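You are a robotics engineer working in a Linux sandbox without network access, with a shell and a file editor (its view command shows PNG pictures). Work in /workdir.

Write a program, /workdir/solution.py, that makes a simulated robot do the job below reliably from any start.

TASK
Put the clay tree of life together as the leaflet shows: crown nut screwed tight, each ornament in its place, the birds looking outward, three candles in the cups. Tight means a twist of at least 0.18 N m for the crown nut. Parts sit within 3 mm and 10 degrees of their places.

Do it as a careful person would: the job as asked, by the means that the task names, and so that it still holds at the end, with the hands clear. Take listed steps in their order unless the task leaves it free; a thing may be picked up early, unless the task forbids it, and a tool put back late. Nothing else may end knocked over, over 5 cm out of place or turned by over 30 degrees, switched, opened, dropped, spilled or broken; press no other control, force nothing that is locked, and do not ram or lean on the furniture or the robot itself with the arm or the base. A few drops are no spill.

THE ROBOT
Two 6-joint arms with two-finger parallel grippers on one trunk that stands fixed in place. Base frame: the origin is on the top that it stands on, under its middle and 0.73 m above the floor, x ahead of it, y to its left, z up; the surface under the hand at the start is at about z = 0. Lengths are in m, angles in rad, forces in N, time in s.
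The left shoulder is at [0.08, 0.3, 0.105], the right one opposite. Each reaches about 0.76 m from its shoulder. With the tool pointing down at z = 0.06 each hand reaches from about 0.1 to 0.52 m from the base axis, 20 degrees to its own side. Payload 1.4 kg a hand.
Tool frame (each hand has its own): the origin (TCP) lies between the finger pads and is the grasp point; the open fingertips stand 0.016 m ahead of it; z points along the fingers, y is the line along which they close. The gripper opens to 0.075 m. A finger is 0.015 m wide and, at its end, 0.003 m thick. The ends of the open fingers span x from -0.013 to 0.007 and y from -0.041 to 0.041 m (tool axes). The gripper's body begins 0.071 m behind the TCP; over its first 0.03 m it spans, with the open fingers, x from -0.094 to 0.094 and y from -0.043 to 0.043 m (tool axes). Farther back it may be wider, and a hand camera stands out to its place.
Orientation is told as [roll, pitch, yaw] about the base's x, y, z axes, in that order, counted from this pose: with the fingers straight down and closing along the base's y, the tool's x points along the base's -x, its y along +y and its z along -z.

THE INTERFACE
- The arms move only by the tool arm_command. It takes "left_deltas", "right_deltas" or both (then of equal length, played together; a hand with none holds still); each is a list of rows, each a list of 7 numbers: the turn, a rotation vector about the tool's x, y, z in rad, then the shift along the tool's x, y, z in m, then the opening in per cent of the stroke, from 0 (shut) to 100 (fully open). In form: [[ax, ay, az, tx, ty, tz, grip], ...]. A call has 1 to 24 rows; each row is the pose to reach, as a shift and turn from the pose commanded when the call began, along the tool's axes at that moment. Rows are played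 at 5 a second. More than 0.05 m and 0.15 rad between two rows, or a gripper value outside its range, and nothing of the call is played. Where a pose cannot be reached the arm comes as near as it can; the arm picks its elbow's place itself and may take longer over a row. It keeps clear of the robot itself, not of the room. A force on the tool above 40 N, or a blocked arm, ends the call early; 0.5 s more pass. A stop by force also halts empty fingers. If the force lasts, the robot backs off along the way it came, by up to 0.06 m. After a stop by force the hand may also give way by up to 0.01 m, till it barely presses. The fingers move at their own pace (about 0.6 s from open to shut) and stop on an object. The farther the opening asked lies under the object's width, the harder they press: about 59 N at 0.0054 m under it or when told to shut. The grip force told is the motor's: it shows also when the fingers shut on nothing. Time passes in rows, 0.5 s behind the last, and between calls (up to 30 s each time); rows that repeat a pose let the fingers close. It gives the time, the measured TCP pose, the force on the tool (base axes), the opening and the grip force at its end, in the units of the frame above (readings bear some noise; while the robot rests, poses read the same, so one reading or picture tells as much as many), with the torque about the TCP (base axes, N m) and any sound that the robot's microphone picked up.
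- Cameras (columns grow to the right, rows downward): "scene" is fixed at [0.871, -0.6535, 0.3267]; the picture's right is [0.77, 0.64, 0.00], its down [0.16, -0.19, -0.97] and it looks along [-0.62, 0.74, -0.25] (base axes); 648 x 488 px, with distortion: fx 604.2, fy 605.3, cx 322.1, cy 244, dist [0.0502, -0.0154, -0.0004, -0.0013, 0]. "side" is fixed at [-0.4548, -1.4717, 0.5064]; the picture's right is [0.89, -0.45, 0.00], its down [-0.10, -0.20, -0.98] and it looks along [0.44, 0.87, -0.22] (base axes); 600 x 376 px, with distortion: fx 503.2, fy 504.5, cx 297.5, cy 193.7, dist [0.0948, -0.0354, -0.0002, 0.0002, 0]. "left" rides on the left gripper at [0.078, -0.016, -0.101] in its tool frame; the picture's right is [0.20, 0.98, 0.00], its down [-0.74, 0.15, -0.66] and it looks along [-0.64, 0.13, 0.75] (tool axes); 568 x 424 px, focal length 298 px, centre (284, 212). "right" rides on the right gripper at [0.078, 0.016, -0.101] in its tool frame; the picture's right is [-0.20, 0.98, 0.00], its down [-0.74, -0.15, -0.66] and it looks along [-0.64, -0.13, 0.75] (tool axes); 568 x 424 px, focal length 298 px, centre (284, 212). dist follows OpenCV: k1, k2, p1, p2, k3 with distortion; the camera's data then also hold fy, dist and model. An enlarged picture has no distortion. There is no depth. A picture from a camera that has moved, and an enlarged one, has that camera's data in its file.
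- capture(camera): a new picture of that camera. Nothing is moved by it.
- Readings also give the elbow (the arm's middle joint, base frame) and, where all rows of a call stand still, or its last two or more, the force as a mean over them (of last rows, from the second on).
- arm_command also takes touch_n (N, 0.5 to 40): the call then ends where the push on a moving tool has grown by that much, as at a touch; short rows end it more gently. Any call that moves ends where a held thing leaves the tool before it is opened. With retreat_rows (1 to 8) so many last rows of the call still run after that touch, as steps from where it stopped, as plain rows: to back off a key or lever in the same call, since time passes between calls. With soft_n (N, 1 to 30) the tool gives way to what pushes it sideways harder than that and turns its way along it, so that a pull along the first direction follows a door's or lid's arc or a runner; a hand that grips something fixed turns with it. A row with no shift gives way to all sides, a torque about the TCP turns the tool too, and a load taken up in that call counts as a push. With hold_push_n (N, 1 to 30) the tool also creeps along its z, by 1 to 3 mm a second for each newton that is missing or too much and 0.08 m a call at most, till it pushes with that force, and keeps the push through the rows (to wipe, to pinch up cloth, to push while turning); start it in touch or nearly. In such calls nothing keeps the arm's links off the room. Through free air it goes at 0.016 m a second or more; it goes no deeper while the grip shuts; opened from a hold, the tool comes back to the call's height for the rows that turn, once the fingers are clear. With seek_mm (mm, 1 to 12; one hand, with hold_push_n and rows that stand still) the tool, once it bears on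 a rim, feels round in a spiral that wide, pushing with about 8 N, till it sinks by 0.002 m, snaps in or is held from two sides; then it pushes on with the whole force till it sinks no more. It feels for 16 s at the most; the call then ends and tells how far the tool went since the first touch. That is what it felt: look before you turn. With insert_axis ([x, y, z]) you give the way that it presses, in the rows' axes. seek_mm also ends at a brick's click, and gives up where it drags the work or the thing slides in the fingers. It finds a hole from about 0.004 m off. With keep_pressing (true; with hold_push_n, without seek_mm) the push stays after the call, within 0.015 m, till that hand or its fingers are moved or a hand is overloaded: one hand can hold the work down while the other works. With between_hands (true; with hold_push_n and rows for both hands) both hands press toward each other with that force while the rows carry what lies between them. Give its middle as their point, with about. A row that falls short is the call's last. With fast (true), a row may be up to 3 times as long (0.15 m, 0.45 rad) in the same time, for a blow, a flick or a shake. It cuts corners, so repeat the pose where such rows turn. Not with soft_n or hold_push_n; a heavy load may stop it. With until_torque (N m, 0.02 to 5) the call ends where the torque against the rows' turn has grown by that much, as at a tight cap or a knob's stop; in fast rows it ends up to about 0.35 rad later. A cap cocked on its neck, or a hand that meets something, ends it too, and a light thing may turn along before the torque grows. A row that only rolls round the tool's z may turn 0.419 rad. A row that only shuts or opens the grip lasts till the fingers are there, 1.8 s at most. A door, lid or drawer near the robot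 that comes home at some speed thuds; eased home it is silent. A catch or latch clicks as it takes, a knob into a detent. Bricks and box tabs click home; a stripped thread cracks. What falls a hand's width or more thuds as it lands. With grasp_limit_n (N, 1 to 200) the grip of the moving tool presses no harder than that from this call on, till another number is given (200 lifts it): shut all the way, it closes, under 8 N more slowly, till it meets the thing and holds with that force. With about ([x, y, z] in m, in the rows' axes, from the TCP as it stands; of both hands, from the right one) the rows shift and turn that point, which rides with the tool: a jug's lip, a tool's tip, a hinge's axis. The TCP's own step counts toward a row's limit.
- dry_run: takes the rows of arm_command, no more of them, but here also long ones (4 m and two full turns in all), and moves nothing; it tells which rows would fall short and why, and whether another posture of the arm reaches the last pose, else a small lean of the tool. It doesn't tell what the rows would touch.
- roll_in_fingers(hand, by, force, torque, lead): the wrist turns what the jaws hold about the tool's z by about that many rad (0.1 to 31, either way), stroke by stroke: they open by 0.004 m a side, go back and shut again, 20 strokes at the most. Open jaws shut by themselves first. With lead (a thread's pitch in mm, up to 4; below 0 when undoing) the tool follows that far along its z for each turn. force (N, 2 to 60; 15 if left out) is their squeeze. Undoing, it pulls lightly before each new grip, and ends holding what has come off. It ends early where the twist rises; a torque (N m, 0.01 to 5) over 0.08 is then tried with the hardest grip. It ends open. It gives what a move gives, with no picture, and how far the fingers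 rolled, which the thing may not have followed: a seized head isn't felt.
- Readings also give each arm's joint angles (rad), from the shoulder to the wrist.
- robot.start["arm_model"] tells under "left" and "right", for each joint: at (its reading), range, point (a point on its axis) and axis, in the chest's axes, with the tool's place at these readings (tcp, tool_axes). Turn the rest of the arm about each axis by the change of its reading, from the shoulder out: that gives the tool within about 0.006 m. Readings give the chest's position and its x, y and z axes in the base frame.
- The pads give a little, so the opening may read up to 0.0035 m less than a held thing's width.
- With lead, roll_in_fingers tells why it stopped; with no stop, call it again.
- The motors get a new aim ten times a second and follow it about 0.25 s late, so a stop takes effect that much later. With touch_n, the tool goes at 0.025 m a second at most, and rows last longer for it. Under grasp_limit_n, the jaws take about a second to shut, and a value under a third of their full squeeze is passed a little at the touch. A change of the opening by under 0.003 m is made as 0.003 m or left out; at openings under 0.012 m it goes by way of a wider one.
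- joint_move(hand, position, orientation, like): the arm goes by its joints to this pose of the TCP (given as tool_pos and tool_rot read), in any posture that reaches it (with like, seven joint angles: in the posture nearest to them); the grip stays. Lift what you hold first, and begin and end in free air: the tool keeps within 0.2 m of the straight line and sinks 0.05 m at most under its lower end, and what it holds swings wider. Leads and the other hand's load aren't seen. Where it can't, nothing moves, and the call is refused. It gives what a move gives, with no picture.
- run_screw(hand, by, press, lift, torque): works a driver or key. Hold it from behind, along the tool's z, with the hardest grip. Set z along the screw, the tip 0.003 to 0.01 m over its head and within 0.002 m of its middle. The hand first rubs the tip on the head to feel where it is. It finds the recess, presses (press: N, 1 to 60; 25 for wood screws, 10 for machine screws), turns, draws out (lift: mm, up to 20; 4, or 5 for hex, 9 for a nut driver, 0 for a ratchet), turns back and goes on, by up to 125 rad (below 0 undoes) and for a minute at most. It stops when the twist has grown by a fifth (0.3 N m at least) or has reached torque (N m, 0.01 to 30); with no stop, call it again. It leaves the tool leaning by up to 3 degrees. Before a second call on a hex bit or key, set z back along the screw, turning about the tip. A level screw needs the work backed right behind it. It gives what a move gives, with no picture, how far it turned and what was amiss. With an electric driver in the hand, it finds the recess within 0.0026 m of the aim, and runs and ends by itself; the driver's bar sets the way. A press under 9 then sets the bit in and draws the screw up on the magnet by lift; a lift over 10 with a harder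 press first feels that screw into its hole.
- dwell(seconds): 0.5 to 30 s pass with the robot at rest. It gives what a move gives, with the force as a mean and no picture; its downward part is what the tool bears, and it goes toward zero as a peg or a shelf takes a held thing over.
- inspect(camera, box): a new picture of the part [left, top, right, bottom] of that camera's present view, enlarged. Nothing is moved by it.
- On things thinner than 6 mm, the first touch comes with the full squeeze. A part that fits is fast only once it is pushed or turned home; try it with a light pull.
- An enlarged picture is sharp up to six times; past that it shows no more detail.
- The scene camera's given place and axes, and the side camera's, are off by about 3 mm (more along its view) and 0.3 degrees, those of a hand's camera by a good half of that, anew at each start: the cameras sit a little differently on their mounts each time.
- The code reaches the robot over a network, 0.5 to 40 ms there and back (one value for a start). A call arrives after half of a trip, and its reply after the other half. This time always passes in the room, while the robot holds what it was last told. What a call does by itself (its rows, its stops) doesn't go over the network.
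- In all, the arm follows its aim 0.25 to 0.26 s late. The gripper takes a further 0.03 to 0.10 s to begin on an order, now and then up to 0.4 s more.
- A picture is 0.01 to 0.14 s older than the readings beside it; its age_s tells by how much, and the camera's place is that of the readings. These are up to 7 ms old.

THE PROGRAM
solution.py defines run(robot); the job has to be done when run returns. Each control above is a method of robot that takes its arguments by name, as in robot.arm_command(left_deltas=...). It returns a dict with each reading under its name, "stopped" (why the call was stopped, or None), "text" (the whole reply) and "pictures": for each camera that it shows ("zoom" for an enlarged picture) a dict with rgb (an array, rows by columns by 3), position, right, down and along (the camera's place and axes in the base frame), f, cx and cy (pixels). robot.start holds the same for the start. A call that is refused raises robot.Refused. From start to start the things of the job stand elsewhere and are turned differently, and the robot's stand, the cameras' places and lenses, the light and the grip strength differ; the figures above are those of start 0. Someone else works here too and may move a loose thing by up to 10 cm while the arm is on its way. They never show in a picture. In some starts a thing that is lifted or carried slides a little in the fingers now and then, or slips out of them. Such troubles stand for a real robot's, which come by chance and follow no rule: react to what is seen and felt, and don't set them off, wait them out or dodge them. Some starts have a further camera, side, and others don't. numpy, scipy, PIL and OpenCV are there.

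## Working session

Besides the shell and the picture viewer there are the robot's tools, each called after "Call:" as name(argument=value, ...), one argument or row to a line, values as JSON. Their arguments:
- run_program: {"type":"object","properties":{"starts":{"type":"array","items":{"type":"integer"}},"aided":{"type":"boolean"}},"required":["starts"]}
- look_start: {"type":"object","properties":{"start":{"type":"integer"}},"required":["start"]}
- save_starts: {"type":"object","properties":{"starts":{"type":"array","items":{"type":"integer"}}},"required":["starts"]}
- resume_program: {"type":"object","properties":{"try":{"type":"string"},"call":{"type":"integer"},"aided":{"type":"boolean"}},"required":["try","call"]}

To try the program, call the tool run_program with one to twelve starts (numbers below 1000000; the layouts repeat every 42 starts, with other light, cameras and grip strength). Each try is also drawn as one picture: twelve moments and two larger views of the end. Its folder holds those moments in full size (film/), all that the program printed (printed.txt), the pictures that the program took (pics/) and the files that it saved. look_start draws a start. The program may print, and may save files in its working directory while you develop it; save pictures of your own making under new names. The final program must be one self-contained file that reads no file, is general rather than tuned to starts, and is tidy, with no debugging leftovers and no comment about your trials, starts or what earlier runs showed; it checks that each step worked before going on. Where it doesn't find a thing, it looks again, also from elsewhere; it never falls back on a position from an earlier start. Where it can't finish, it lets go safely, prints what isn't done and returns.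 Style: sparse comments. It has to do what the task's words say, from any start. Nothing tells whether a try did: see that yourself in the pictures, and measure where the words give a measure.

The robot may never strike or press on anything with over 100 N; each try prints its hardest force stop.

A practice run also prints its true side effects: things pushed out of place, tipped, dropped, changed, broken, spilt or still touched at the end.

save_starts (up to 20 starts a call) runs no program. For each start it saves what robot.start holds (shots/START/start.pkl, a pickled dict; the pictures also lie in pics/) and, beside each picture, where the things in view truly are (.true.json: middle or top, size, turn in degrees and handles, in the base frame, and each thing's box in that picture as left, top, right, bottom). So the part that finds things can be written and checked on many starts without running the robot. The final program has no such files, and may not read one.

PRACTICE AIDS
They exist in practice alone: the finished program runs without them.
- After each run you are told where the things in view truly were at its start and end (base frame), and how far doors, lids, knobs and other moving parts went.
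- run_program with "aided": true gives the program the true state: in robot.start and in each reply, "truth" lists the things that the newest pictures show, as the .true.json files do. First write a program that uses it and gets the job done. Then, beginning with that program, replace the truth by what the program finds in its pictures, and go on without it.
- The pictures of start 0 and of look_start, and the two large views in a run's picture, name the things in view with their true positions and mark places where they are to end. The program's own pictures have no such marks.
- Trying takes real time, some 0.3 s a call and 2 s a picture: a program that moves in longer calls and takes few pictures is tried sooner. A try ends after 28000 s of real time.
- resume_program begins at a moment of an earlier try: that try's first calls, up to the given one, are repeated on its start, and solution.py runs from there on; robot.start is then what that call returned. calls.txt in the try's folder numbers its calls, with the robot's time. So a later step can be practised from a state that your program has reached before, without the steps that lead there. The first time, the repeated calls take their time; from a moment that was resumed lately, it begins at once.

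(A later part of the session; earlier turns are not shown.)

```bash
cd /workdir; cat src/g_eyes.py
```

```text
# ---------------------------------------------------------------- moving about and looking

WIDE, NARROW = (12, 8, 5, 3, 2, 1), (6, 4, 2, 1, 0.6)
LOOKOUTS = [(0.22, 0.08), (0.42, 0.1), (0.32, 0.34), (0.2, 0.5), (0.42, 0.4), (0.15, 0.2)]


class Trouble(Exception):
    """A step did not go as planned."""


class NoWay(Trouble):
    """No safe move was found, and nothing has moved."""


class Table:
    """The arms and the things on the table, as far as they are known. Shades only keep the arms away."""

    def __init__(self, robot):
        self.robot = robot
        self.rng = np.random.default_rng(1)
        self.kinds = make_kinds()
        self.kit = []
        self.arms = [Arm(robot, hand) for hand in HANDS]
        self.foot = Thing(self.kinds["foot"], pose(spin(2, -np.pi / 2), [0.3, 0, 0]))
        self.things, self.fixtures, self.shades, self.unseen = [self.foot], [], [], Thing(Unseen())
        self.glances, self.lost_at = [], self.foot.centre

    def other(self, arm):
        return self.arms[arm is self.arms[0]]

    def fixed(self):
        mounts = [Thing(self.kinds["arm mount"], arm.base @ pose(None, BASE[arm.hand])) for arm in self.arms]
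        return mounts + [Thing(self.kinds["pole"])] + self.fixtures

    def standing(self, *without):
        return self.fixed() + [t for t in self.things if not any(t.carried_by(w) for w in without)]

    def obstacles(self, *without):
        return self.standing(*without) + self.shades + [self.unseen]

    def neighbour(self, arm, postures=None, margin=0.015):
        other = self.other(arm)
        return [Thing(Limb(other, [other.q] if postures is None else postures, margin))]

    @contextmanager
    def wary(self, floor):
        """Keeps the arms above what may stand anywhere."""
        before, self.unseen.kind.floor = self.unseen.kind.floor, floor
        try:
            yield
        finally:
            self.unseen.kind.floor = before

    def move(self, thing, T):
        change = T @ inv(thing.pose)
        for t in self.things:
            if t.carried_by(thing):
                t.pose = change @ t.pose
                t.pose[:3, :3] = turn(turn_of(t.pose[:3, :3]))

    def forget(self, thing):
        self.lost_at = thing.centre * [1, 1, 0]
        self.things = [t for t in self.things if t is self.foot or not t.carried_by(thing)]

    def follow_up(self, arm, whole):
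        """After a move: the load has gone along, unless it has left the fingers."""
        if arm.load:
            thing = arm.load
            self.move(thing, arm.tool @ arm.held)
            if not whole:
                arm.jaws(0, rows=5)
            if arm.opening < 0.001:
                arm.load = None
                self.forget(thing)
                raise Trouble(f"the {thing.kind.name} left the fingers")
        if not whole:
            raise Trouble("the arm was stopped")

    def travel(self, arm, q, may_clear=True):
        """Moves an arm to a posture; the other arm goes home first if it is in the way and may be sent."""
        load, opening = arm.load and (arm.load.kind, arm.held), arm.opening if arm.load else arm.grip
        if may_clear and distances(self.neighbour(arm, margin=0.05), *arm.balls(np.linspace(arm.q, q, 8), opening)).min() < 0.02:
            self.park(self.other(arm))
        path = find_path(arm, q, opening, self.obstacles(arm.load) + self.neighbour(arm), load, self.rng)
        if path is not None:
            self.follow_up(arm, arm.follow(path, rest=2))
        elif may_clear:
            self.park(self.other(arm))
            self.travel(arm, q, False)
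        else:
            raise NoWay("no free way for the arm")

    def park(self, arm):
        if np.abs(arm.q - arm.home).max() > 0.1:
            self.travel(arm, arm.home, False)

    def visit(self, arm, q, opening=STROKE, may_clear=True):
        """Takes an empty hand to a posture and opens it as soon as there is room; tells whether there was a way."""
        if clearance(arm, arm.q[None], opening, self.standing())[0] > 0.005:
            arm.grip = opening
        try:
            self.travel(arm, q, may_clear)
        except NoWay:
            return False
        if arm.grip != opening:
            arm.jaws(opening)
        return True

    def viewpoints(self, arm, target, near, far, without=(), steep=(25, 90), beside=None, count=4000):
        """Postures in which the camera has the target in plain view, and the directions it looks along.
        The other arm is taken to be at home unless its postures are given."""
        rng, out = self.rng, target - BASE[arm.hand]
        slope = np.arcsin(rng.uniform(*np.sin(np.radians(steep)), count))
        R = spin(2, rng.normal(np.arctan2(out[1], out[0]), 1.2, count)) @ spin(1, np.pi / 2 + slope)
        R = R @ spin(2, rng.normal(np.pi / 2, 1.0, count))
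        eyes = target - R[..., 2] * rng.uniform(near, far, (count, 1))
        Q, room = arm.solve(pose(R @ spin(0, -rng.uniform(0.2, 0.35, count)), eyes) @ inv(arm.lens))
        Q, eyes = Q[room > 0.1][:count // 8], eyes[room > 0.1][:count // 8]
        if not len(Q):
            return Q, eyes
        beside = [self.other(arm).home] if beside is None else beside
        rays = unit(eyes - target)
        sight = target + rays[:, None] * np.geomspace(0.012, 0.85 * np.linalg.norm(eyes - target, axis=1), 24).T[..., None]
        links = arm.balls(Q, STROKE)[0][:, :len(LINK_RADII) - 3]
        ok = np.linalg.norm(sight[:, :, None] - links[:, None], axis=-1).min((1, 2)) > 0.07
        ok &= distances(self.standing(*without) + self.neighbour(arm, beside[:1], -0.004), sight, 0.0) > 0.005
        ok &= clearance(arm, Q, STROKE, self.obstacles() + self.neighbour(arm, beside)) > 0.025
        return Q[ok], -rays[ok]

    def look(self, arm, around=None, margin=0.0):
        view = arm.look(around, margin)
        view.hands = [o for a in self.arms for shape, T in a.fingers() for o in outlines(view, shape, T)]
        return view

    def around(self, point, radius, without=None):
        """Shapes and poses of the parts and racks near a point."""
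        things = self.things + [t for t in self.fixtures if "rack" in t.kind.name]
        return [(t.kind.shape, t.pose) for t in things if t is not without and norm(t.centre - point) < t.kind.radius + radius]

    def fit(self, views, thing, belief, reaches):
        if thing.kind.round:
            belief, axis = belief.copy(), thing.pose[:3, 2]
            belief[:3, :3] = inv(inv(belief[:3, :3]) + 0.05 * np.outer(axis, axis))
        return Fit(views, thing.kind, thing.pose, belief, self.around(thing.centre, thing.kind.radius + 0.08, thing), reaches)

    # ------------------------------------------------------------ the foot, and the arms' flaws

    def glance(self, arm, point):
        """A wide picture of a point from above, as far as the arm can get one."""
        Q, rays = self.viewpoints(arm, point, 0.28, 0.55, self.things, (45, 90))
        if len(Q):
            self.visit(arm, Q[np.argmin(np.linalg.norm((Q - arm.q) * JOINT_EFFORT, axis=1) + 3 * rays[:, 2])])
        return self.look(arm)

    def spot_foot(self, arm, view):
        """Looks straight at the foot if the picture shows it, and takes its pose from it and the parts on it."""
        foot, before = self.foot, self.foot.pose
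        score, spot = find_disc(view)
        if score < 0.2 or spot[1] * arm.side < -0.15:
            return False
        if not arm.has_in_view(view.pose, foot.kind.balls + spot).all():
            spot = find_disc(self.glance(arm, spot))[1]
        view, tree = self.look(arm, foot.kind.points + spot, 0.02), copy.copy(foot.kind)
        tree.shape = [Piece(p.colour, apply(inv(before) @ t.pose, p.points) / MM)
                      for t in self.things if t.carried_by(foot) for p in t.kind.shape]
        belief = information([0.05, 0.05, 0.3], [0.015, 0.015, 0.002])
        fits = [Fit([view], tree, pose(spin(2, yaw), spot), belief, [], WIDE) for yaw in heading(before) + np.arange(-75, 91, 15) * DEG]
        self.move(foot, max(fits, key=lambda fit: fit.score).pose)
        best = self.fit([view], foot, information([0.05, 0.05, 0.01], 0.002), NARROW[2:])
        found = foot.kind.like(levelled(best.pose, foot.kind.centre / 4), before)
        moved = best.score > 0.5 and np.abs(apply(found, foot.kind.points) - apply(before, foot.kind.points)).max() > 0.004
        self.move(foot, found if moved else before)
        return best.score > 0.5

    def find_foot(self):
        """Looks for the foot where it was, then along the table."""
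        arms = sorted((arm for arm in self.arms if not arm.load), key=lambda arm: norm(BASE[arm.hand] - self.foot.centre))
        spots = [(arm, self.foot.centre * [1, 1, 0]) for arm in arms]
        spots += [(arm, np.array([x, y * arm.side, 0])) for x, y in LOOKOUTS for arm in arms]
        with self.wary(0.155):
            if not any(self.spot_foot(arm, self.glance(arm, spot)) for arm, spot in spots * 2):
                raise Trouble("the foot is not to be found")

    def learn(self, arm, movable, count):
        """Learns the arm's flaws by looking at the foot from many sides; tells whether the sightings agree."""
        foot, visited, wanted = self.foot, [], len(arm.sightings) + count
        self.park(self.other(arm))
        for _ in range(2 * count + 1):
            Q = np.vstack([self.viewpoints(arm, foot.centre, 0.2, far, [foot], (20, 90))[0] for far in (0.3, 0.45, 0.7)])
            if len(arm.sightings) == wanted or not len(Q):
                break
            distance = np.linalg.norm((arm.forward(Q) @ arm.lens)[:, :3, 3] - foot.centre, axis=1)
            tips = arm.forward(Q)[:, :3, 3]
            merit = -4 * distance - 0.15 * np.linalg.norm((Q - arm.q) * JOINT_EFFORT, axis=1)
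            merit -= 1.0 * ((tips[:, 2] < 0.18) & (np.linalg.norm((tips - foot.centre)[:, :2], axis=1) < 0.16))
            if visited:
                merit += cdist(Q * [2, 1, 1, 1.3, 1.3, 0.6], np.array(visited) * [2, 1, 1, 1.3, 1.3, 0.6]).min(1)
            visited.append(Q[np.argmax(merit)])
            if self.visit(arm, visited[-1]):
                view = self.look(arm, foot.points, 0.01 if len(arm.sightings) > 1 else 0.05)
                fit = self.fit([view], foot, information(0.12, 0.04), (35, 25, 16, 10, 6, 4, 2, 1))
                if fit.score < 0.25:
                    return False
                if fit.score > 0.45:
                    arm.sightings.append([arm.reading, inv(view.pose) @ fit.pose, fit.weights, None])
                    stand, worst = calibrate(arm, foot, movable)
                    if worst > 6:
                        return False
                    self.move(foot, stand)
        return len(arm.sightings) >= 4

    def learn_both(self, count):
        """Both arms learn from the foot; they start afresh if it has not stood still meanwhile."""
        for _ in range(4):
            near, far = sorted(self.arms, key=lambda arm: norm(BASE[arm.hand] - self.foot.centre))
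            before = [(arm.flaws, len(arm.sightings)) for arm in self.arms]
            if self.learn(near, True, count) and self.learn(far, False, count) and self.learn(near, False, 1):
                for sighting in near.sightings + far.sightings:
                    sighting[3] = self.foot.pose if sighting[3] is None else sighting[3]
                return
            for arm, (flaws, kept) in zip(self.arms, before):
                arm.assume(flaws)
                del arm.sightings[kept:]
            self.find_foot()
        raise Trouble("the foot could not be seen well enough")

    # ------------------------------------------------------------ searching

    def patches(self, arm, view, shrink, point, without=None):
        screens = arm.fingers() + [(t.kind.shape, t.pose) for t in self.fixtures if t.kind.name == "leaflet"]
        view.slack = 0.0015
        return find_patches(view, self.around(point, 2, without), screens, shrink, view.scale(point))

    def close_up(self, arm, points, kinds, without=None):
        """The patches that might be one of the kinds, in an enlarged picture of these points."""
        view, middle = self.look(arm, points, 0.022), (points.min(0) + points.max(0)) / 2
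        reach = (0.5 * np.ptp(points, axis=0).max() + 0.015) * view.scale(middle)
        return [p for p in self.patches(arm, view, 4, middle, without)
                if any(p.might_be(k) for k in kinds) and norm(p.middle - view.project(middle)) < reach][:4]

    def identify(self, arm, patch, kinds):
        """Adds the thing that a patch of a wide picture shows, if it is of one of the kinds."""
        rays = patch.view.direction(patch.pixels)
        points = patch.view.pose[:3, 3] + rays * norm(patch.point - patch.view.pose[:3, 3])
        others = self.around(patch.point, 0.2)
        found = [(*recognise([p], [k for k in kinds if p.might_be(k)], others), p) for p in self.close_up(arm, points, kinds)]
        for score, kind, T, patch in sorted(found, key=lambda f: -f[0]):
            if score > 0.55 and np.mean(distances(self.things, apply(T, kind.balls)[:, None], 0.0) < 0.001) < 0.1:
                self.things.append(Thing(kind, kind.settled(T), patch))
                return

    def confirm(self, arm, thing):
        """Holds a second view against the first. A thing that it does not bear out is forgotten."""
        first, others = thing.glimpse, self.around(thing.centre, 0.2, thing)
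        kinds = [k for k in self.missing(True) if first.might_be(k)]
        found = [recognise([first, second], [k for k in kinds if second.might_be(k)], others)
                 for second in self.close_up(arm, thing.points, [thing.kind], thing)]
        score, kind, T = max(found, key=lambda f: f[0], default=(0, None, None))
        if score > 0.6:
            thing.kind, thing.pose, thing.glimpse = kind, kind.settled(T), None
        else:
            self.things.remove(thing)

    def missing(self, sure=False):
        """The kinds of which the table has too few."""
        found = [t.kind for t in self.things if not (sure and t.glimpse)]
        return [kind for kind in dict.fromkeys(self.kit) if found.count(kind) < self.kit.count(kind)]

    @staticmethod
    def shows(arm, cameras, X, before):
        """Which points the cameras show from above, and from another direction than before."""
        rays = unit(X - cameras[..., None, :3, 3])
        return arm.has_in_view(cameras, X) & (rays[..., 2] < -0.55) & ((rays * before).sum(-1) < 0.93)

    def next_view(self, X, worth, before):
        """Sends an arm where most of the points' worth is in view. Points that no arm gets to see lose worth."""
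        best = (0, None, None)
        for arm in self.arms:
            chance = worth ** 2 * (np.linalg.norm(X - BASE[arm.hand], axis=1) < 0.66) + 1e-12
            for k in self.rng.choice(len(X), 3, p=chance / chance.sum()):
                Q = self.viewpoints(arm, X[k], 0.22, 0.5, self.things, (35, 90), count=2000)[0][:80]
                if not len(Q):
                    worth[k] *= 0.6
                    continue
                gain = self.shows(arm, arm.forward(Q) @ arm.lens, X, before) @ worth
                gain = gain / (2.5 + np.linalg.norm((Q - arm.q) * JOINT_EFFORT, axis=1))
                best = max(best, (gain.max(), arm, Q[np.argmax(gain)]), key=lambda b: b[0])
        return best[1] if best[1] and self.visit(*best[1:]) else None

    def search(self, near, spread):
        """Looks over the table, beginning round a point, till every part of the kit is seen from two sides."""
        cells = np.mgrid[0.0:0.68:0.03, -0.75:0.68:0.03, 0.015:0.02].reshape(3, -1).T
        cells = cells[distances([t for t in self.fixed() if "rack" not in t.kind.name], cells[:, None], 0.0) > 0.006]
        worth, leads = 1 / (1 + (np.linalg.norm(cells - near, axis=1) / spread) ** 3), np.zeros(len(cells))
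        for _ in range(45):
            if not self.missing(True):
                break
            unsure = [t for t in self.things if t.glimpse]
            X = np.vstack([cells] + [t.centre for t in unsure])
            before = np.vstack([0 * cells] + [t.glimpse.view.direction(t.glimpse.middle) for t in unsure])
            worth /= worth.max()
            wanted = (worth + leads) * (1 if self.missing() else 0.001)
            wanted, start = np.r_[wanted, np.full(len(unsure), 10.0)], wanted + 1e-15
            arm = self.next_view(X, wanted, before)
            fade = wanted[:len(cells)] / start
            if arm:
                view = self.look(arm)
                self.glances.append((arm, arm.reading, view))
                shown = self.shows(arm, view.pose, X, before)
                sight = X[:, None] + np.linspace(0.03, 0.5, 16)[:, None] * (view.pose[:3, 3] - X[:, None])
                fade *= np.where(shown, np.where(distances(self.things + self.fixtures, sight, 0.0) > 0.008, 0.03, 0.4), 1)[:len(cells)]
            worth, leads = worth * fade, leads * fade * 0.8
            if arm:
                for k, thing in enumerate(unsure, len(cells)):
                    if shown[k] and distances([t for t in self.things if t is not thing], sight[k:k + 1], 0.0)[0] > 0.008:
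                        self.confirm(arm, thing)
                for point in self.scan(arm, view, cells):
                    leads[np.argmin(np.linalg.norm(cells - point, axis=1))] = 6
        self.things = [t for t in self.things if not t.glimpse or t.kind in self.missing(True)]

    def scan(self, arm, view, cells):
        """Identifies what is new in a wide picture; returns the places of patches at its edges."""
        leads = []
        for patch in self.patches(arm, view, 1, view.pose[:3, 3] * [1, 1, 0]):
            kinds = [k for k in self.missing(True) if patch.might_be(k)]
            known = distances(self.things, patch.point[None, None], 0.0)[0] < 0.001
            if kinds and not known and np.linalg.norm(cells - patch.point, axis=1).min() < 0.04:
                if self.shows(arm, view.pose, patch.point[None], 0)[0]:
                    self.identify(arm, patch, kinds)
                else:
                    leads.append(patch.point)
        return leads

    def find_fixtures(self):
        """Finds the leaflet and the racks in the wide pictures taken so far."""
        for arm, reading, view in self.glances:
            view.pose = arm.camera(reading)
        views, masks, self.fixtures = [g[2] for g in self.glances], [g[0].screen for g in self.glances], []
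        for name, least in (("leaflet", 0.15), ("pin rack", 0.55), ("candle rack", 0.55)):
            kind = self.kinds[name]
            (x0, y0, _), (x1, y1, top) = kind.points.min(0), kind.points.max(0)
            near, far, low = (0.4, 0.15, 0.002) if name == "leaflet" else (0.1, x1, top)
            corners = np.array([(x0, y0, low), (x0, y1, low), (far, y1, top), (far, y0, top)])
            spots = np.mgrid[near:0.66:0.009, -0.7:0.6:0.009, 0:1].reshape(3, -1).T
            spots = spots[distances([self.foot] + self.fixtures, spots[:, None] + corners / 2 - [0, 0, 0.003], 0.0) > 0.005]
            score, T = find_board(views, masks, corners, pose(np.tile(np.eye(3), (len(spots), 1, 1)), spots))
            if score > least:
                self.fixtures.append(Thing(kind, T))

    def fence_in(self):
        self.unseen.kind.fence = ConvexHull(np.vstack([t.points for t in self.standing()])[:, :2]).equations

    def survey(self):
        """Finds the foot, learns the arms by it, then finds the fixtures and the parts."""
        with self.wary(0.155):
            for (x, y), arm in itertools.product(LOOKOUTS[2::-1], self.arms):
                view = self.glance(arm, np.array([x, y * arm.side, 0]))
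                self.glances.append((arm, arm.reading, view))
            self.move(self.foot, pose(self.foot.pose[:3, :3], max((find_disc(g[2]) for g in self.glances), key=lambda f: f[0])[1]))
        self.find_foot()
        with self.wary(0.085):
            self.learn_both(6)
            self.find_fixtures()
            self.search(self.foot.centre, 0.45)
        self.find_fixtures()
        self.fence_in()
```

```bash
cd /workdir; cat src/d_world.py src/e_arm.py
```

```text
# ---------------------------------------------------------------- kinds of things

class Field:
    """Distances from a shape, kept on a grid."""

    def __init__(self, shape, cell):
        points = np.vstack([p.points for p in shape])
        self.cell, self.low = cell, points.min(0) - 12 * cell
        solid = np.zeros(np.ceil(np.ptp(points, axis=0) / cell).astype(int) + 25, bool)
        for piece in shape:
            a = ((piece.points.min(0) - self.low) / cell).astype(int)
            b = ((piece.points.max(0) - self.low) / cell).astype(int) + 2
            X = np.moveaxis(np.mgrid[a[0]:b[0], a[1]:b[1], a[2]:b[2]], 0, -1) * cell + self.low
            depth = (X @ piece.planes[:, :3].T + piece.planes[:, 3]).max(-1)
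            solid[a[0]:b[0], a[1]:b[1], a[2]:b[2]] |= depth < 0.35 * cell
        self.far = (distance_transform_edt(~solid) * cell).astype(np.float32)
        self.skin = np.argwhere(solid & (distance_transform_edt(solid) < 1.5)) * cell + self.low

    def __call__(self, X):
        at = (X - self.low) / self.cell
        inside = np.clip(at, 0, np.array(self.far.shape) - 1)
        i = (inside + 0.5).astype(int)
        return self.far[i[..., 0], i[..., 1], i[..., 2]] + 0.8 * self.cell * np.abs(at - inside).max(-1)


def finger_balls():
    balls = []
    for z, x0, x1, thick in ((14.7, -5.5, 6, 2.6), (11.5, -9, 6.3, 3), (8, -12, 6.5, 3.4), (4, -15, 6.8, 3.8), (-1, -19, 7, 4.4),
                             (-7, -23, 7.5, 5.2), (-14, -29, 8, 6.4), (-22, -35, 8.6, 9), (-31, -44, 9.5, 12), (-42, -70, 11, 18),
                             (-55, -94, 14, 26)):
        for x in np.linspace(x0 + thick / 2, x1 - thick / 2, int((x1 - x0 - thick) / (thick + 2)) + 2):
            balls.append((x, thick / 2, z, thick / 2))
    return np.array(balls) * MM


FINGER_BALLS = finger_balls()
TOPPLE = 0.006
HAND = {1: finger(1), -1: finger(-1), 0: palm()}


def hand_balls(hand, opening):
    """Balls (x, y, z, radius) in the tool's frame that fill the fingers, the gripper and its camera."""
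    s = SIDE[hand]
    body = [(x, y, -88, 19) for x in (-78, -55, -30, -4) for y in (-27, 0, 27)] + [(-44, 0, z, 34) for z in (-120, -150)]
    camera = [(x, -s * x / 5, -112, 9) for x in (5, 20, 35, 50)] + [(80, -s * 16, -108, 20)]
    one = FINGER_BALLS + [0, opening / 2, 0, 0]
    return np.vstack([np.array(camera + body) * MM, one, one * [1, -1, 1, 1]])


# A way to hold a part: the tool's pose in the part's frame, the width there, and how awkward it is.
Hold = namedtuple("Hold", "grasp width awkward")


def between_pads(X):
    """Middle and width of the points (tool's frame) that the pads would close on; no width unless it is a sure hold."""
    beyond = np.max([X[:, 2] - 0.016, X[:, 0] - 0.006, 0.6 * X[:, 2] - 0.8 * X[:, 0] - 0.014], 0)
    inner, outer = X[beyond < -0.002], X[beyond < 0.001]
    if len(inner) < 20 or np.ptp(outer[:, 1]) > np.ptp(inner[:, 1]) + 0.0015:
        return 0.0, 0.0
    low, high = outer[:, 1].min(), outer[:, 1].max()
    apart = cdist(outer[outer[:, 1] < low + 0.0007, ::2], outer[outer[:, 1] > high - 0.0007, ::2]).min()
    return (low + high) / 2, (high - low) * (apart < 0.12 * (high - low))


def grips(centre, width, tilts, depths, frames=(np.eye(3),), ease=0.0):
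    """Ways to hold a place (mm) on a part. A tilt above 0 lowers the camera; depth is how far the place lies from
    the TCP toward the fingertips."""
    found = []
    for frame, tilt, depth in itertools.product(frames, tilts, depths):
        R = frame @ DOWN @ spin(1, -tilt * DEG)
        place = (np.array(centre) - R @ [-2 + depth / 6, 0, depth]) * MM
        found.append(Hold(pose(R, place), width * MM, ease + abs(tilt - 15) / 90 + (depth - min(depths)) / 20))
    return found


class Kind:
    """A sort of thing. Copies are its turns about z that look alike; rests and leans are the tilts (degrees) at which
    it may lie, leans only by chance; shank is the length (mm) that goes into its host. Lays are the poses in which
    it may be set down, each with how unwelcome it is."""

    def __init__(self, name, shape, colour=None, cell=1.0, copies=1, holds=(), rests=(0,), leans=(), shank=0.0, squeeze=25):
        self.name, self.shape, self.colour = name, shape, colour
        self.shank, self.squeeze = shank * MM, squeeze
        self.points = np.vstack([p.points for p in shape])
        self.centre = (self.points.min(0) + self.points.max(0)) / 2
        self.radius = float(np.linalg.norm(self.points - self.centre, axis=1).max())
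        self.field = Field(shape, cell * MM)
        skin = self.field.skin
        self.area = 0.27 * len(skin) * (cell * MM) ** 2
        self.balls = skin[np.unique((skin / (3.5 * cell * MM + 0.002)).round(), axis=0, return_index=True)[1]]
        self.round = copies > 2
        self.copies = pose(spin(2, np.arange(copies) * 2 * np.pi / copies))
        self.rests = [self.resting(spin(0, tilt * DEG)) for tilt in rests]
        self.snap = 0.22 if leans else 0.4
        self.pinned = shank == 15
        self.lays = [(rest, 0.5 if tilt else 6.0 * self.pinned) for tilt, rest in zip(rests, self.rests) if tilt != 180] * 2
        self.lays += [(shifted(self.resting(spin(0, (tilt + off) * DEG)), TOPPLE * EZ), 2.5)
                      for tilt in rests for off in (-11, 11) if tilt % 180]
        self.attitudes = [self.resting(spin(2, yaw * DEG) @ spin(0, tilt * DEG)) for tilt in (*rests, *leans)
                          for yaw in range(0, 360 if tilt % 180 else max(360 // copies, 45), 15)]
        self.holds = [h for h in holds if self.closes(h)]

    def closes(self, hold):
        balls = hand_balls("left", hold.width + 4 * MM)
        return (self.field(apply(hold.grasp, balls[:, :3])) - balls[:, 3]).min() > 0

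    def spare_holds(self, T):
        """Further ways to shift it as it lies in this pose: from above, wherever two faces oppose each other."""
        skin, found = apply(T, self.field.skin), []
        for yaw, tilt in itertools.product(range(0, 360, 15), range(-45, 46, 15)):
            R = spin(2, yaw * DEG) @ DOWN @ spin(1, -tilt * DEG)
            tip = np.r_[apply(T, self.centre)[:2], skin[:, 2].min() + 0.003 + 0.006 * abs(R[2, 0])]
            sure = []
            for shift in np.arange(-0.024, 0.025, 0.003):
                tool = pose(R, tip + shift * unit(R[:, 0] * [1, 1, 0]) - 0.016 * R[:, 2])
                middle, width = between_pads(apply(inv(tool), skin))
                awkward = 0.3 + abs(tilt) / 90 + 20 * abs(shift) + 50 * max(width - 0.03, 0)
                if 0.003 < width < 0.055:
                    sure.append(Hold(inv(T) @ tool @ pose(None, middle * EY), 0.002 * np.round(width / 0.002), awkward))
            found += sorted(filter(self.closes, sure), key=lambda hold: hold.awkward)[:1]
        return found

    def resting(self, R):
        """The pose in which it stands turned by R on the table, its middle over the origin."""
        middle = R @ self.centre
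        return pose(R, [-middle[0], -middle[1], -(self.points @ R[2]).min()])

    def apart(self, A, B):
        """The angle between two attitudes, as far as they can be told apart."""
        if self.round:
            return angle(A[:3, 2], B[:3, 2])
        return norm(gap(self.like(A, B), B)[:3])

    def like(self, T, model):
        """Of the poses that look the same as T, the one that is turned most like the model."""
        M = T[:3, :3].T @ model[:3, :3]
        a, step = np.arctan2(M[1, 0] - M[0, 1], M[0, 0] + M[1, 1]), 2 * np.pi / len(self.copies)
        return T @ pose(spin(2, a if self.round else step * np.round(a / step)))

    def settled(self, T):
        """A measured pose made level and set on the table, where it nearly is so."""
        up, middle = T[2, :3], apply(T, self.centre)
        for rest in self.rests:
            true = rest[2, :3]
            if self.round:
                true = spin(2, np.arctan2(up[1], up[0]) - np.arctan2(true[1], true[0])) @ true
            if angle(true, up) < self.snap:
                T = nudged(T, np.r_[turn_of(swing(T[:3, :3] @ true, EZ)), 0, 0, 0], middle)
        low = apply(T, self.points)[:, 2].min()
        return shifted(T, -low * EZ) if low < 0.004 else T


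def make_kinds():
    steep, any_way = range(-60, 61, 10), [*range(-60, 61, 10), -135, -120, -105, -90, -75, 75, 90, 105, 120, 135]
    both = [spin(2, 0.0), spin(2, np.pi)]

    def across(slope):
        return [spin(1, -slope * DEG) @ spin(2, a) for a in (np.pi / 2, -np.pi / 2)]

    flat = [s * t for s in (-1, 1) for t in (50, 60, 70, 80, 90, 100)]
    perch = (grips((2, 0, 28.5), 14, range(-120, 121, 15), (3, 9), both)
             + grips((-16, 0, 37), 8.6, flat, (8, 11, 13), across(44), 0.2)
             + grips((2.5, 0, 26), 24.5, flat, (8, 11, 13), across(20), 0.6))
    ornament = dict(copies=24, shank=15)
    kinds = [
        Kind("foot", foot(), BLUE, 2, 2, holds=grips((0, 0, 112), 5.6, range(-90, 91, 10), (2,))
             + grips((0, 0, 112), 9, range(-90, 91, 10), (2,), [spin(2, np.pi / 2)]), squeeze=200),
        Kind("long bough", long_bough(), BLUE, 1.5, 2, leans=(90,), squeeze=200,
             holds=grips((48, 0, 31), 7, steep, (4,)) + grips((-48, 0, 31), 7, steep, (4,), ease=0.4)),
        Kind("short bough", short_bough(), BLUE, 1, 2, leans=(90,), holds=grips((0, 0, 14), 33.2, steep, (5, 9)), squeeze=40),
        Kind("bead", bead(), ORANGE, copies=24, holds=grips((0, 0, 21), 34, any_way, (2, 8)), rests=(0, 90)),
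        Kind("crown nut", nut(), YELLOW, copies=24, holds=grips((0, 0, 25), 30, any_way, (2, 8)), rests=(0, 90, 180), shank=10),
        Kind("candle", candle(), PURPLE, copies=24, rests=(0, 90), shank=16,
             holds=grips((0, 0, 46), 18, any_way, (3, 8, 11)) + grips((0, 0, 34), 18, steep, (3, 8, 11), ease=0.1)),
        Kind("pomegranate", pomegranate(), RED, holds=grips((0, 0, 26.6), 28, any_way, (3, 8)), rests=(0, 68), leans=(95, 146), **ornament),
        Kind("cactus", cactus(), GREEN, holds=grips((0, 0, 33), 24.5, any_way, (3, 8)), rests=(0, 91), leans=(128,), **ornament)]
    for name, colour in (("pink flower", PINK), ("orange flower", ORANGE)):
        kinds.append(Kind(name, flower(colour), colour, holds=grips((0, 0, 26.7), 29.5, any_way, (3, 8)),
                          rests=(0, 59, 93, 180), leans=(160,), **ornament))
    for name, colour in (("teal bird", TEAL), ("yellow bird", YELLOW)):
        kinds.append(Kind(name, bird(colour), colour, holds=perch, rests=(90, -90), leans=(0, 65, -65, 115, -115), shank=15))
    kinds += [Kind("leaflet", leaflet(), cell=4), Kind("pin rack", rack(60, 115), cell=2), Kind("candle rack", rack(30, 85), cell=2),
              Kind("arm mount", arm_mount(), cell=3), Kind("pole", pole(), cell=4)]
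    return {kind.name: kind for kind in kinds}


class Thing:
    """A thing on the table or on its host; one that was seen only once keeps that patch."""

    def __init__(self, kind, T=np.eye(4), glimpse=None):
        self.kind, self.pose, self.glimpse = kind, T, glimpse
        self.host = None

    @property
    def points(self):
        return apply(self.pose, self.kind.points)

    @property
    def centre(self):
        return apply(self.pose, self.kind.centre)

    @property
    def balls(self):
        return apply(self.pose, self.kind.balls)

    def carried_by(self, other):
        return self is other or (self.host is not None and self.host.carried_by(other))


def distances(things, X, radii):
    """How far each set of balls (X: sets, balls, 3) stays from the things; no more than 0.04 m is told."""
    flat = X.reshape(-1, 3)
    radii = np.broadcast_to(radii, X.shape[:-1]).ravel()
    least = np.full(len(flat), 0.04)
    low, high = (flat - radii[:, None] - 0.04).T.copy(), (flat + radii[:, None] + 0.04).T.copy()
    for thing in things:
        a, b = thing.points.min(0), thing.points.max(0)
        i = np.flatnonzero((low[2] < b[2]) & (low[1] < b[1]) & (high[1] > a[1]) & (low[0] < b[0]) & (high[0] > a[0]))
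        if len(i):
            least[i] = np.minimum(least[i], thing.kind.field(apply(inv(thing.pose), flat[i])) - radii[i])
    return least.reshape(X.shape[:-1]).min(-1)


LINK_RADII = np.array([40, 40, 48, 44, 36, 34, 34, 34, 42, 40, 38, 36]) * MM


def link_balls(points, axes):
    """Middles of the balls that fill upper arm, forearm and wrist, from the joints' points and axes."""
    def between(a, b, shares):
        return a[..., None, :] + np.array(shares)[:, None] * (b - a)[..., None, :]
    shoulder, elbow, knuckle, wrist = (points[..., j, :] for j in (1, 2, 3, 4))
    crook = elbow + 0.06 * np.cross(unit(knuckle - elbow), axes[..., 2, :])
    return np.concatenate([between(shoulder, elbow, (0.55, 0.77, 1)), between(crook, knuckle, np.linspace(0, 1, 6)),
                           between(knuckle, wrist, (0.5, 1)), (wrist + 0.044 * axes[..., 4, :])[..., None, :]], -2)


# ---------------------------------------------------------------- arms

STROKE = 0.075
FRICTION_LAG = np.array([0.7, 3.0, 2.5, 7.0, 6.5, 6.5]) * 1e-3
# What the readings hide: joint offsets, sag per N m, turn and shift of the camera, turn and shift of the base.
FLAWS = np.r_[np.zeros(7), 1.1e-3, 1.1e-3, [0.012] * 3, np.zeros(12)]
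FLAW_SPREAD = np.r_[[0.015] * 3, [0.05] * 3, 1e-5, 4e-4, 4e-4, [4e-3] * 3, [3e-3] * 3, [1.5e-3] * 3, [0.01] * 3, [8e-3] * 3]


def gravity_torques(hand, q):
    T, points, axes = chain(hand, q)
    masses = [(1, 1.4, (points[..., 1, :] + points[..., 2, :]) / 2), (2, 1.0, (points[..., 2, :] + points[..., 3, :]) / 2),
              (3, 0.8, (points[..., 3, :] + points[..., 4, :]) / 2), (5, 0.78, (T @ [-0.033, 0, -0.101, 1])[..., :3])]
    torques = np.zeros(np.shape(q))
    for last, mass, at in masses:
        lever = at[..., None, :] - points
        torques += (np.arange(6) <= last) * 9.81 * mass * (lever[..., 0] * axes[..., 1] - lever[..., 1] * axes[..., 0])
    return torques


class Arm:
    """One arm, moved and read in true joints and poses."""

    def __init__(self, robot, hand):
        self.robot, self.hand = robot, hand
        self.side = SIDE[hand]
        self.home = np.array([0.35 * self.side, -0.3, 1.5, 1.2, 0, 0])
        self.grip, self.load, self.held = STROKE, None, np.eye(4)
        self.bias, self.sense = np.zeros(6), np.zeros(6)
        self.reply = self.read(robot.start)
        self.aim = forward(hand, self.reading)
        self.wide = View(robot.capture(camera=hand)["pictures"][hand])
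        self.told_lens = inv(self.aim) @ self.wide.pose
        self.screen = painted(self.wide, self.fingers(self.aim), 1) >= 0
        self.window = ~grown(np.pad(self.screen[1:-1, 1:-1], 1, constant_values=True), 26)
        self.sightings = []
        self.assume(FLAWS)

    def assume(self, flaws):
        self.flaws = flaws
        self.lens = nudged(np.eye(4), flaws[12:18]) @ self.told_lens
        self.base = nudged(np.eye(4), flaws[18:], BASE[self.hand])

    def read(self, reply):
        R = Rotation.from_euler("xyz", reply[self.hand + "_tool_rot"]).as_matrix() @ DOWN
        self.reading = inverse(self.hand, pose(R, reply[self.hand + "_tool_pos"]))[0]
        self.opening = reply[self.hand + "_grip_width"]
        return reply

    def hidden(self, q):
        return self.flaws[:6] + self.flaws[6:12] * gravity_torques(self.hand, q)

    @property
    def q(self):
        return self.reading + self.hidden(self.reading)

    @property
    def tool(self):
        return self.forward(self.q)

    def forward(self, q):
        return self.base @ forward(self.hand, q)

    def solve(self, T):
        q, room = inverse(self.hand, inv(self.base) @ T)
        told = q - self.flaws[:6]
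        return q, np.minimum(room, np.minimum(told - JOINT_LOW, JOINT_HIGH - told).min(-1))

    def balls(self, q, opening):
        """Middles and radii of the balls that fill links and hand, with a margin for all but the fingers."""
        T, points, axes = chain(self.hand, q)
        hand = hand_balls(self.hand, opening)
        X = np.concatenate([link_balls(points, axes), apply(T, hand[:, :3])], -2)
        return apply(self.base, X), np.r_[LINK_RADII + 0.008, hand[:, 3] + np.clip(hand[:, 3] - 0.005, 0, 0.005)]

    def fingers(self, tool=None):
        tool = self.tool if tool is None else tool
        return [(shape, tool @ pose(None, [0, side * self.opening / 2, 0])) for side, shape in HAND.items()]

    def look(self, around=None, margin=0.0):
        """A picture, enlarged on the given points if there are any."""
        if around is None:
            view = View(self.robot.capture(camera=self.hand)["pictures"][self.hand])
        else:
            X, size = np.maximum(apply(inv(self.tool @ self.lens), around), [-9, -9, 0.03]), self.wide.size
            uv = np.clip(self.wide.pixels(X), 0, size)
            share = np.clip(((np.ptp(uv, axis=0) + 2 * margin * self.wide.f / X[:, 2].mean()) / size).max(), 1 / 6, 1)
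            low = np.clip((uv.min(0) + uv.max(0) - share * size) / 2, 0, (1 - share) * size)
            box = [int(v) for v in np.r_[low, low + share * size]]
            view = View(self.robot.inspect(camera=self.hand, box=box)["pictures"]["zoom"])
        self.reading = inverse(self.hand, view.pose @ inv(self.told_lens))[0]
        view.pose = self.camera(self.reading)
        return view

    def camera(self, reading):
        return self.forward(reading + self.hidden(reading)) @ self.lens

    def has_in_view(self, cameras, X):
        """Which points each camera pose shows from near by, clear of the open hand and of the picture's edges."""
        local = apply(inv(cameras), X)
        at = np.clip(self.wide.pixels(local), 0, self.wide.size - 1).astype(int)
        return self.window[at[..., 1], at[..., 0]] & (local[..., 2] > 0.1) & (np.linalg.norm(local, axis=-1) < 0.58)

    def jump(self, q):
        """Goes to a posture by the robot's own path, which also sets the command anew."""
        told = q - self.hidden(q)
        self.sense = np.sign(told - self.reading)
        self.aim = forward(self.hand, told)
        angles = Rotation.from_matrix(self.aim[:3, :3] @ DOWN).as_euler("xyz")
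        self.read(self.robot.joint_move(hand=self.hand, position=self.aim[:3, 3].tolist(), orientation=angles.tolist(),
                                        like=joints_to_reading(self.hand, told)))
        self.bias = np.zeros(6)

    def send(self, aims, **options):
        """Plays commanded tool poses; tells whether they ran to their end."""
        lead = gap(self.aim, aims[0])
        count = int(max(norm(lead[:3]) / 0.14, norm(lead[3:]) / 0.048)) + 1
        aims = [nudged(self.aim, lead * k / count) for k in range(1, count)] + aims
        for first in range(0, len(aims), 24):
            part = aims[first:first + 24]
            rows = [[*turn_of(D[:3, :3]).tolist(), *D[:3, 3].tolist(), float(np.clip(100 * self.grip / STROKE, 0, 100))]
                    for D in inv(self.aim) @ np.array(part)]
            self.reply = self.read(self.robot.arm_command(**{self.hand + "_deltas": rows}, **options))
            self.aim = part[-1]
            if self.reply["stopped"]:
                self.aim = forward(self.hand, self.reading + self.bias)
                return False
        return True

    def follow(self, postures, pace=1.0, rest=1, free=True, **options):
        """Goes through postures, ahead of the joints' friction. Only a move that ends in free air shows the sag."""
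        corners = np.vstack([self.q, postures])
        path = np.vstack([np.linspace(a, b, int(np.abs(b - a).max() / 0.02) + 1, endpoint=False)
                          for a, b in zip(corners, corners[1:])] + [corners[-1]])
        T = forward(self.hand, path)
        turns = Rotation.from_matrix(T[1:, :3, :3] @ np.swapaxes(T[:-1, :3, :3], 1, 2)).magnitude()
        effort = np.max([np.linalg.norm(np.diff(T[:, :3, 3], axis=0), axis=1) / 0.042, turns / 0.118,
                         np.abs(np.diff(path, axis=0)).max(1) / 0.16], 0)
        done = np.r_[0, np.cumsum(effort / pace + 1e-9)]
        for count in itertools.count(1):
            steps = np.minimum(1, np.minimum(np.arange(1, count + 1) * 0.6, np.arange(count, 0, -1) * 0.4))
            if steps.sum() >= done[-1]:
                break
        rows = np.array([np.interp(np.cumsum(steps) / steps.sum() * done[-1], done, joint) for joint in path.T]).T
        rows -= self.hidden(rows - self.flaws[:6])
        aims, anchor = [], self.reading
        for q in rows:
            moved = ((q - anchor) * self.sense > 0) | (np.abs(q - anchor) > 0.3 * FRICTION_LAG)
            self.sense, anchor = np.where(moved, np.sign(q - anchor), self.sense), np.where(moved, q, anchor)
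            aims.append(forward(self.hand, np.clip(anchor + self.bias + FRICTION_LAG * self.sense, JOINT_LOW, JOINT_HIGH)))
        whole = self.send(aims + aims[-1:] * rest, **options)
        if whole and free:
            self.bias += 0.7 * np.clip(anchor - self.reading, -0.05, 0.05)
        return whole

    def line(self, T, pace=0.5, about=None, **options):
        """Goes straight to a tool pose; about is a point of the tool that is to move straight."""
        start, about = self.tool, np.zeros(3) if about is None else about
        x = np.r_[gap(start, T)[:3], apply(T, about) - apply(start, about)]
        count = int(max(norm(x[:3]) / 0.05, norm(x[3:]) / 0.008)) + 1
        poses = np.array([nudged(start, x * k / count, apply(start, about)) for k in range(1, count + 1)])
        return self.follow(np.clip(self.solve(poses)[0], JOINT_LOW, JOINT_HIGH), pace, **options)

    def settle(self, T, tolerance, about=None, tries=3, **options):
        about = np.zeros(3) if about is None else about
        for _ in range(tries):
            if norm(apply(T, about) - apply(self.tool, about)) < tolerance and norm(gap(self.tool, T)[:3]) < 0.03:
                break
            if not self.line(T, 0.4, about, **options):
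                return False
        return True

    def jaws(self, opening, squeeze=None, rows=1):
        self.grip = min(opening, STROKE)
        self.send([self.aim] * rows, **({} if squeeze is None else {"grasp_limit_n": squeeze}))


def calibrate(arm, foot, movable):
    """Finds the arm's flaws from its sightings (joint readings, the foot's pose in the camera's frame, weights, and where
    the foot stood, None if where it is now). Returns the foot's pose, which may shift only if it is movable, and the
    worst of the sightings' misses, in standard deviations."""
    readings, seen, weights, stood = zip(*arm.sightings)
    readings, middle = np.array(readings), pose(None, foot.kind.centre)
    torques, seen = gravity_torques(arm.hand, readings), np.array(seen) @ middle
    whitening = np.swapaxes(np.linalg.cholesky(inv(inv(weights) + inv(information(2.5e-3, 6e-4)))), 1, 2)
    spread = np.r_[FLAW_SPREAD, np.array([0.3, 0.05, 0.05]) * (1 if movable else 1e-4)]

    def placed(x):
        return nudged(foot.pose, np.r_[0, 0, x[24:], 0])

    def misses(y):
        x = y * spread
        arm.assume(FLAWS + x[:24])
        found = arm.forward(readings + arm.flaws[:6] + arm.flaws[6:12] * torques) @ arm.lens @ seen
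        true = np.array([placed(x) if T is None else T for T in stood]) @ middle
        off = np.c_[Rotation.from_matrix((found @ inv(true))[:, :3, :3]).as_rotvec(), (found - true)[:, :3, 3]]
        off = (whitening @ off[..., None])[..., 0]
        return np.r_[(off / (1 + (off ** 2).sum(1, keepdims=True) / 40) ** 0.25).ravel(), y]

    y = least_squares(misses, np.r_[(arm.flaws - FLAWS) / FLAW_SPREAD, 0, 0, 0], max_nfev=15).x
    worst = np.linalg.norm(misses(y)[:-len(y)].reshape(-1, 6), axis=1).max()
    return placed(y * spread), worst
```

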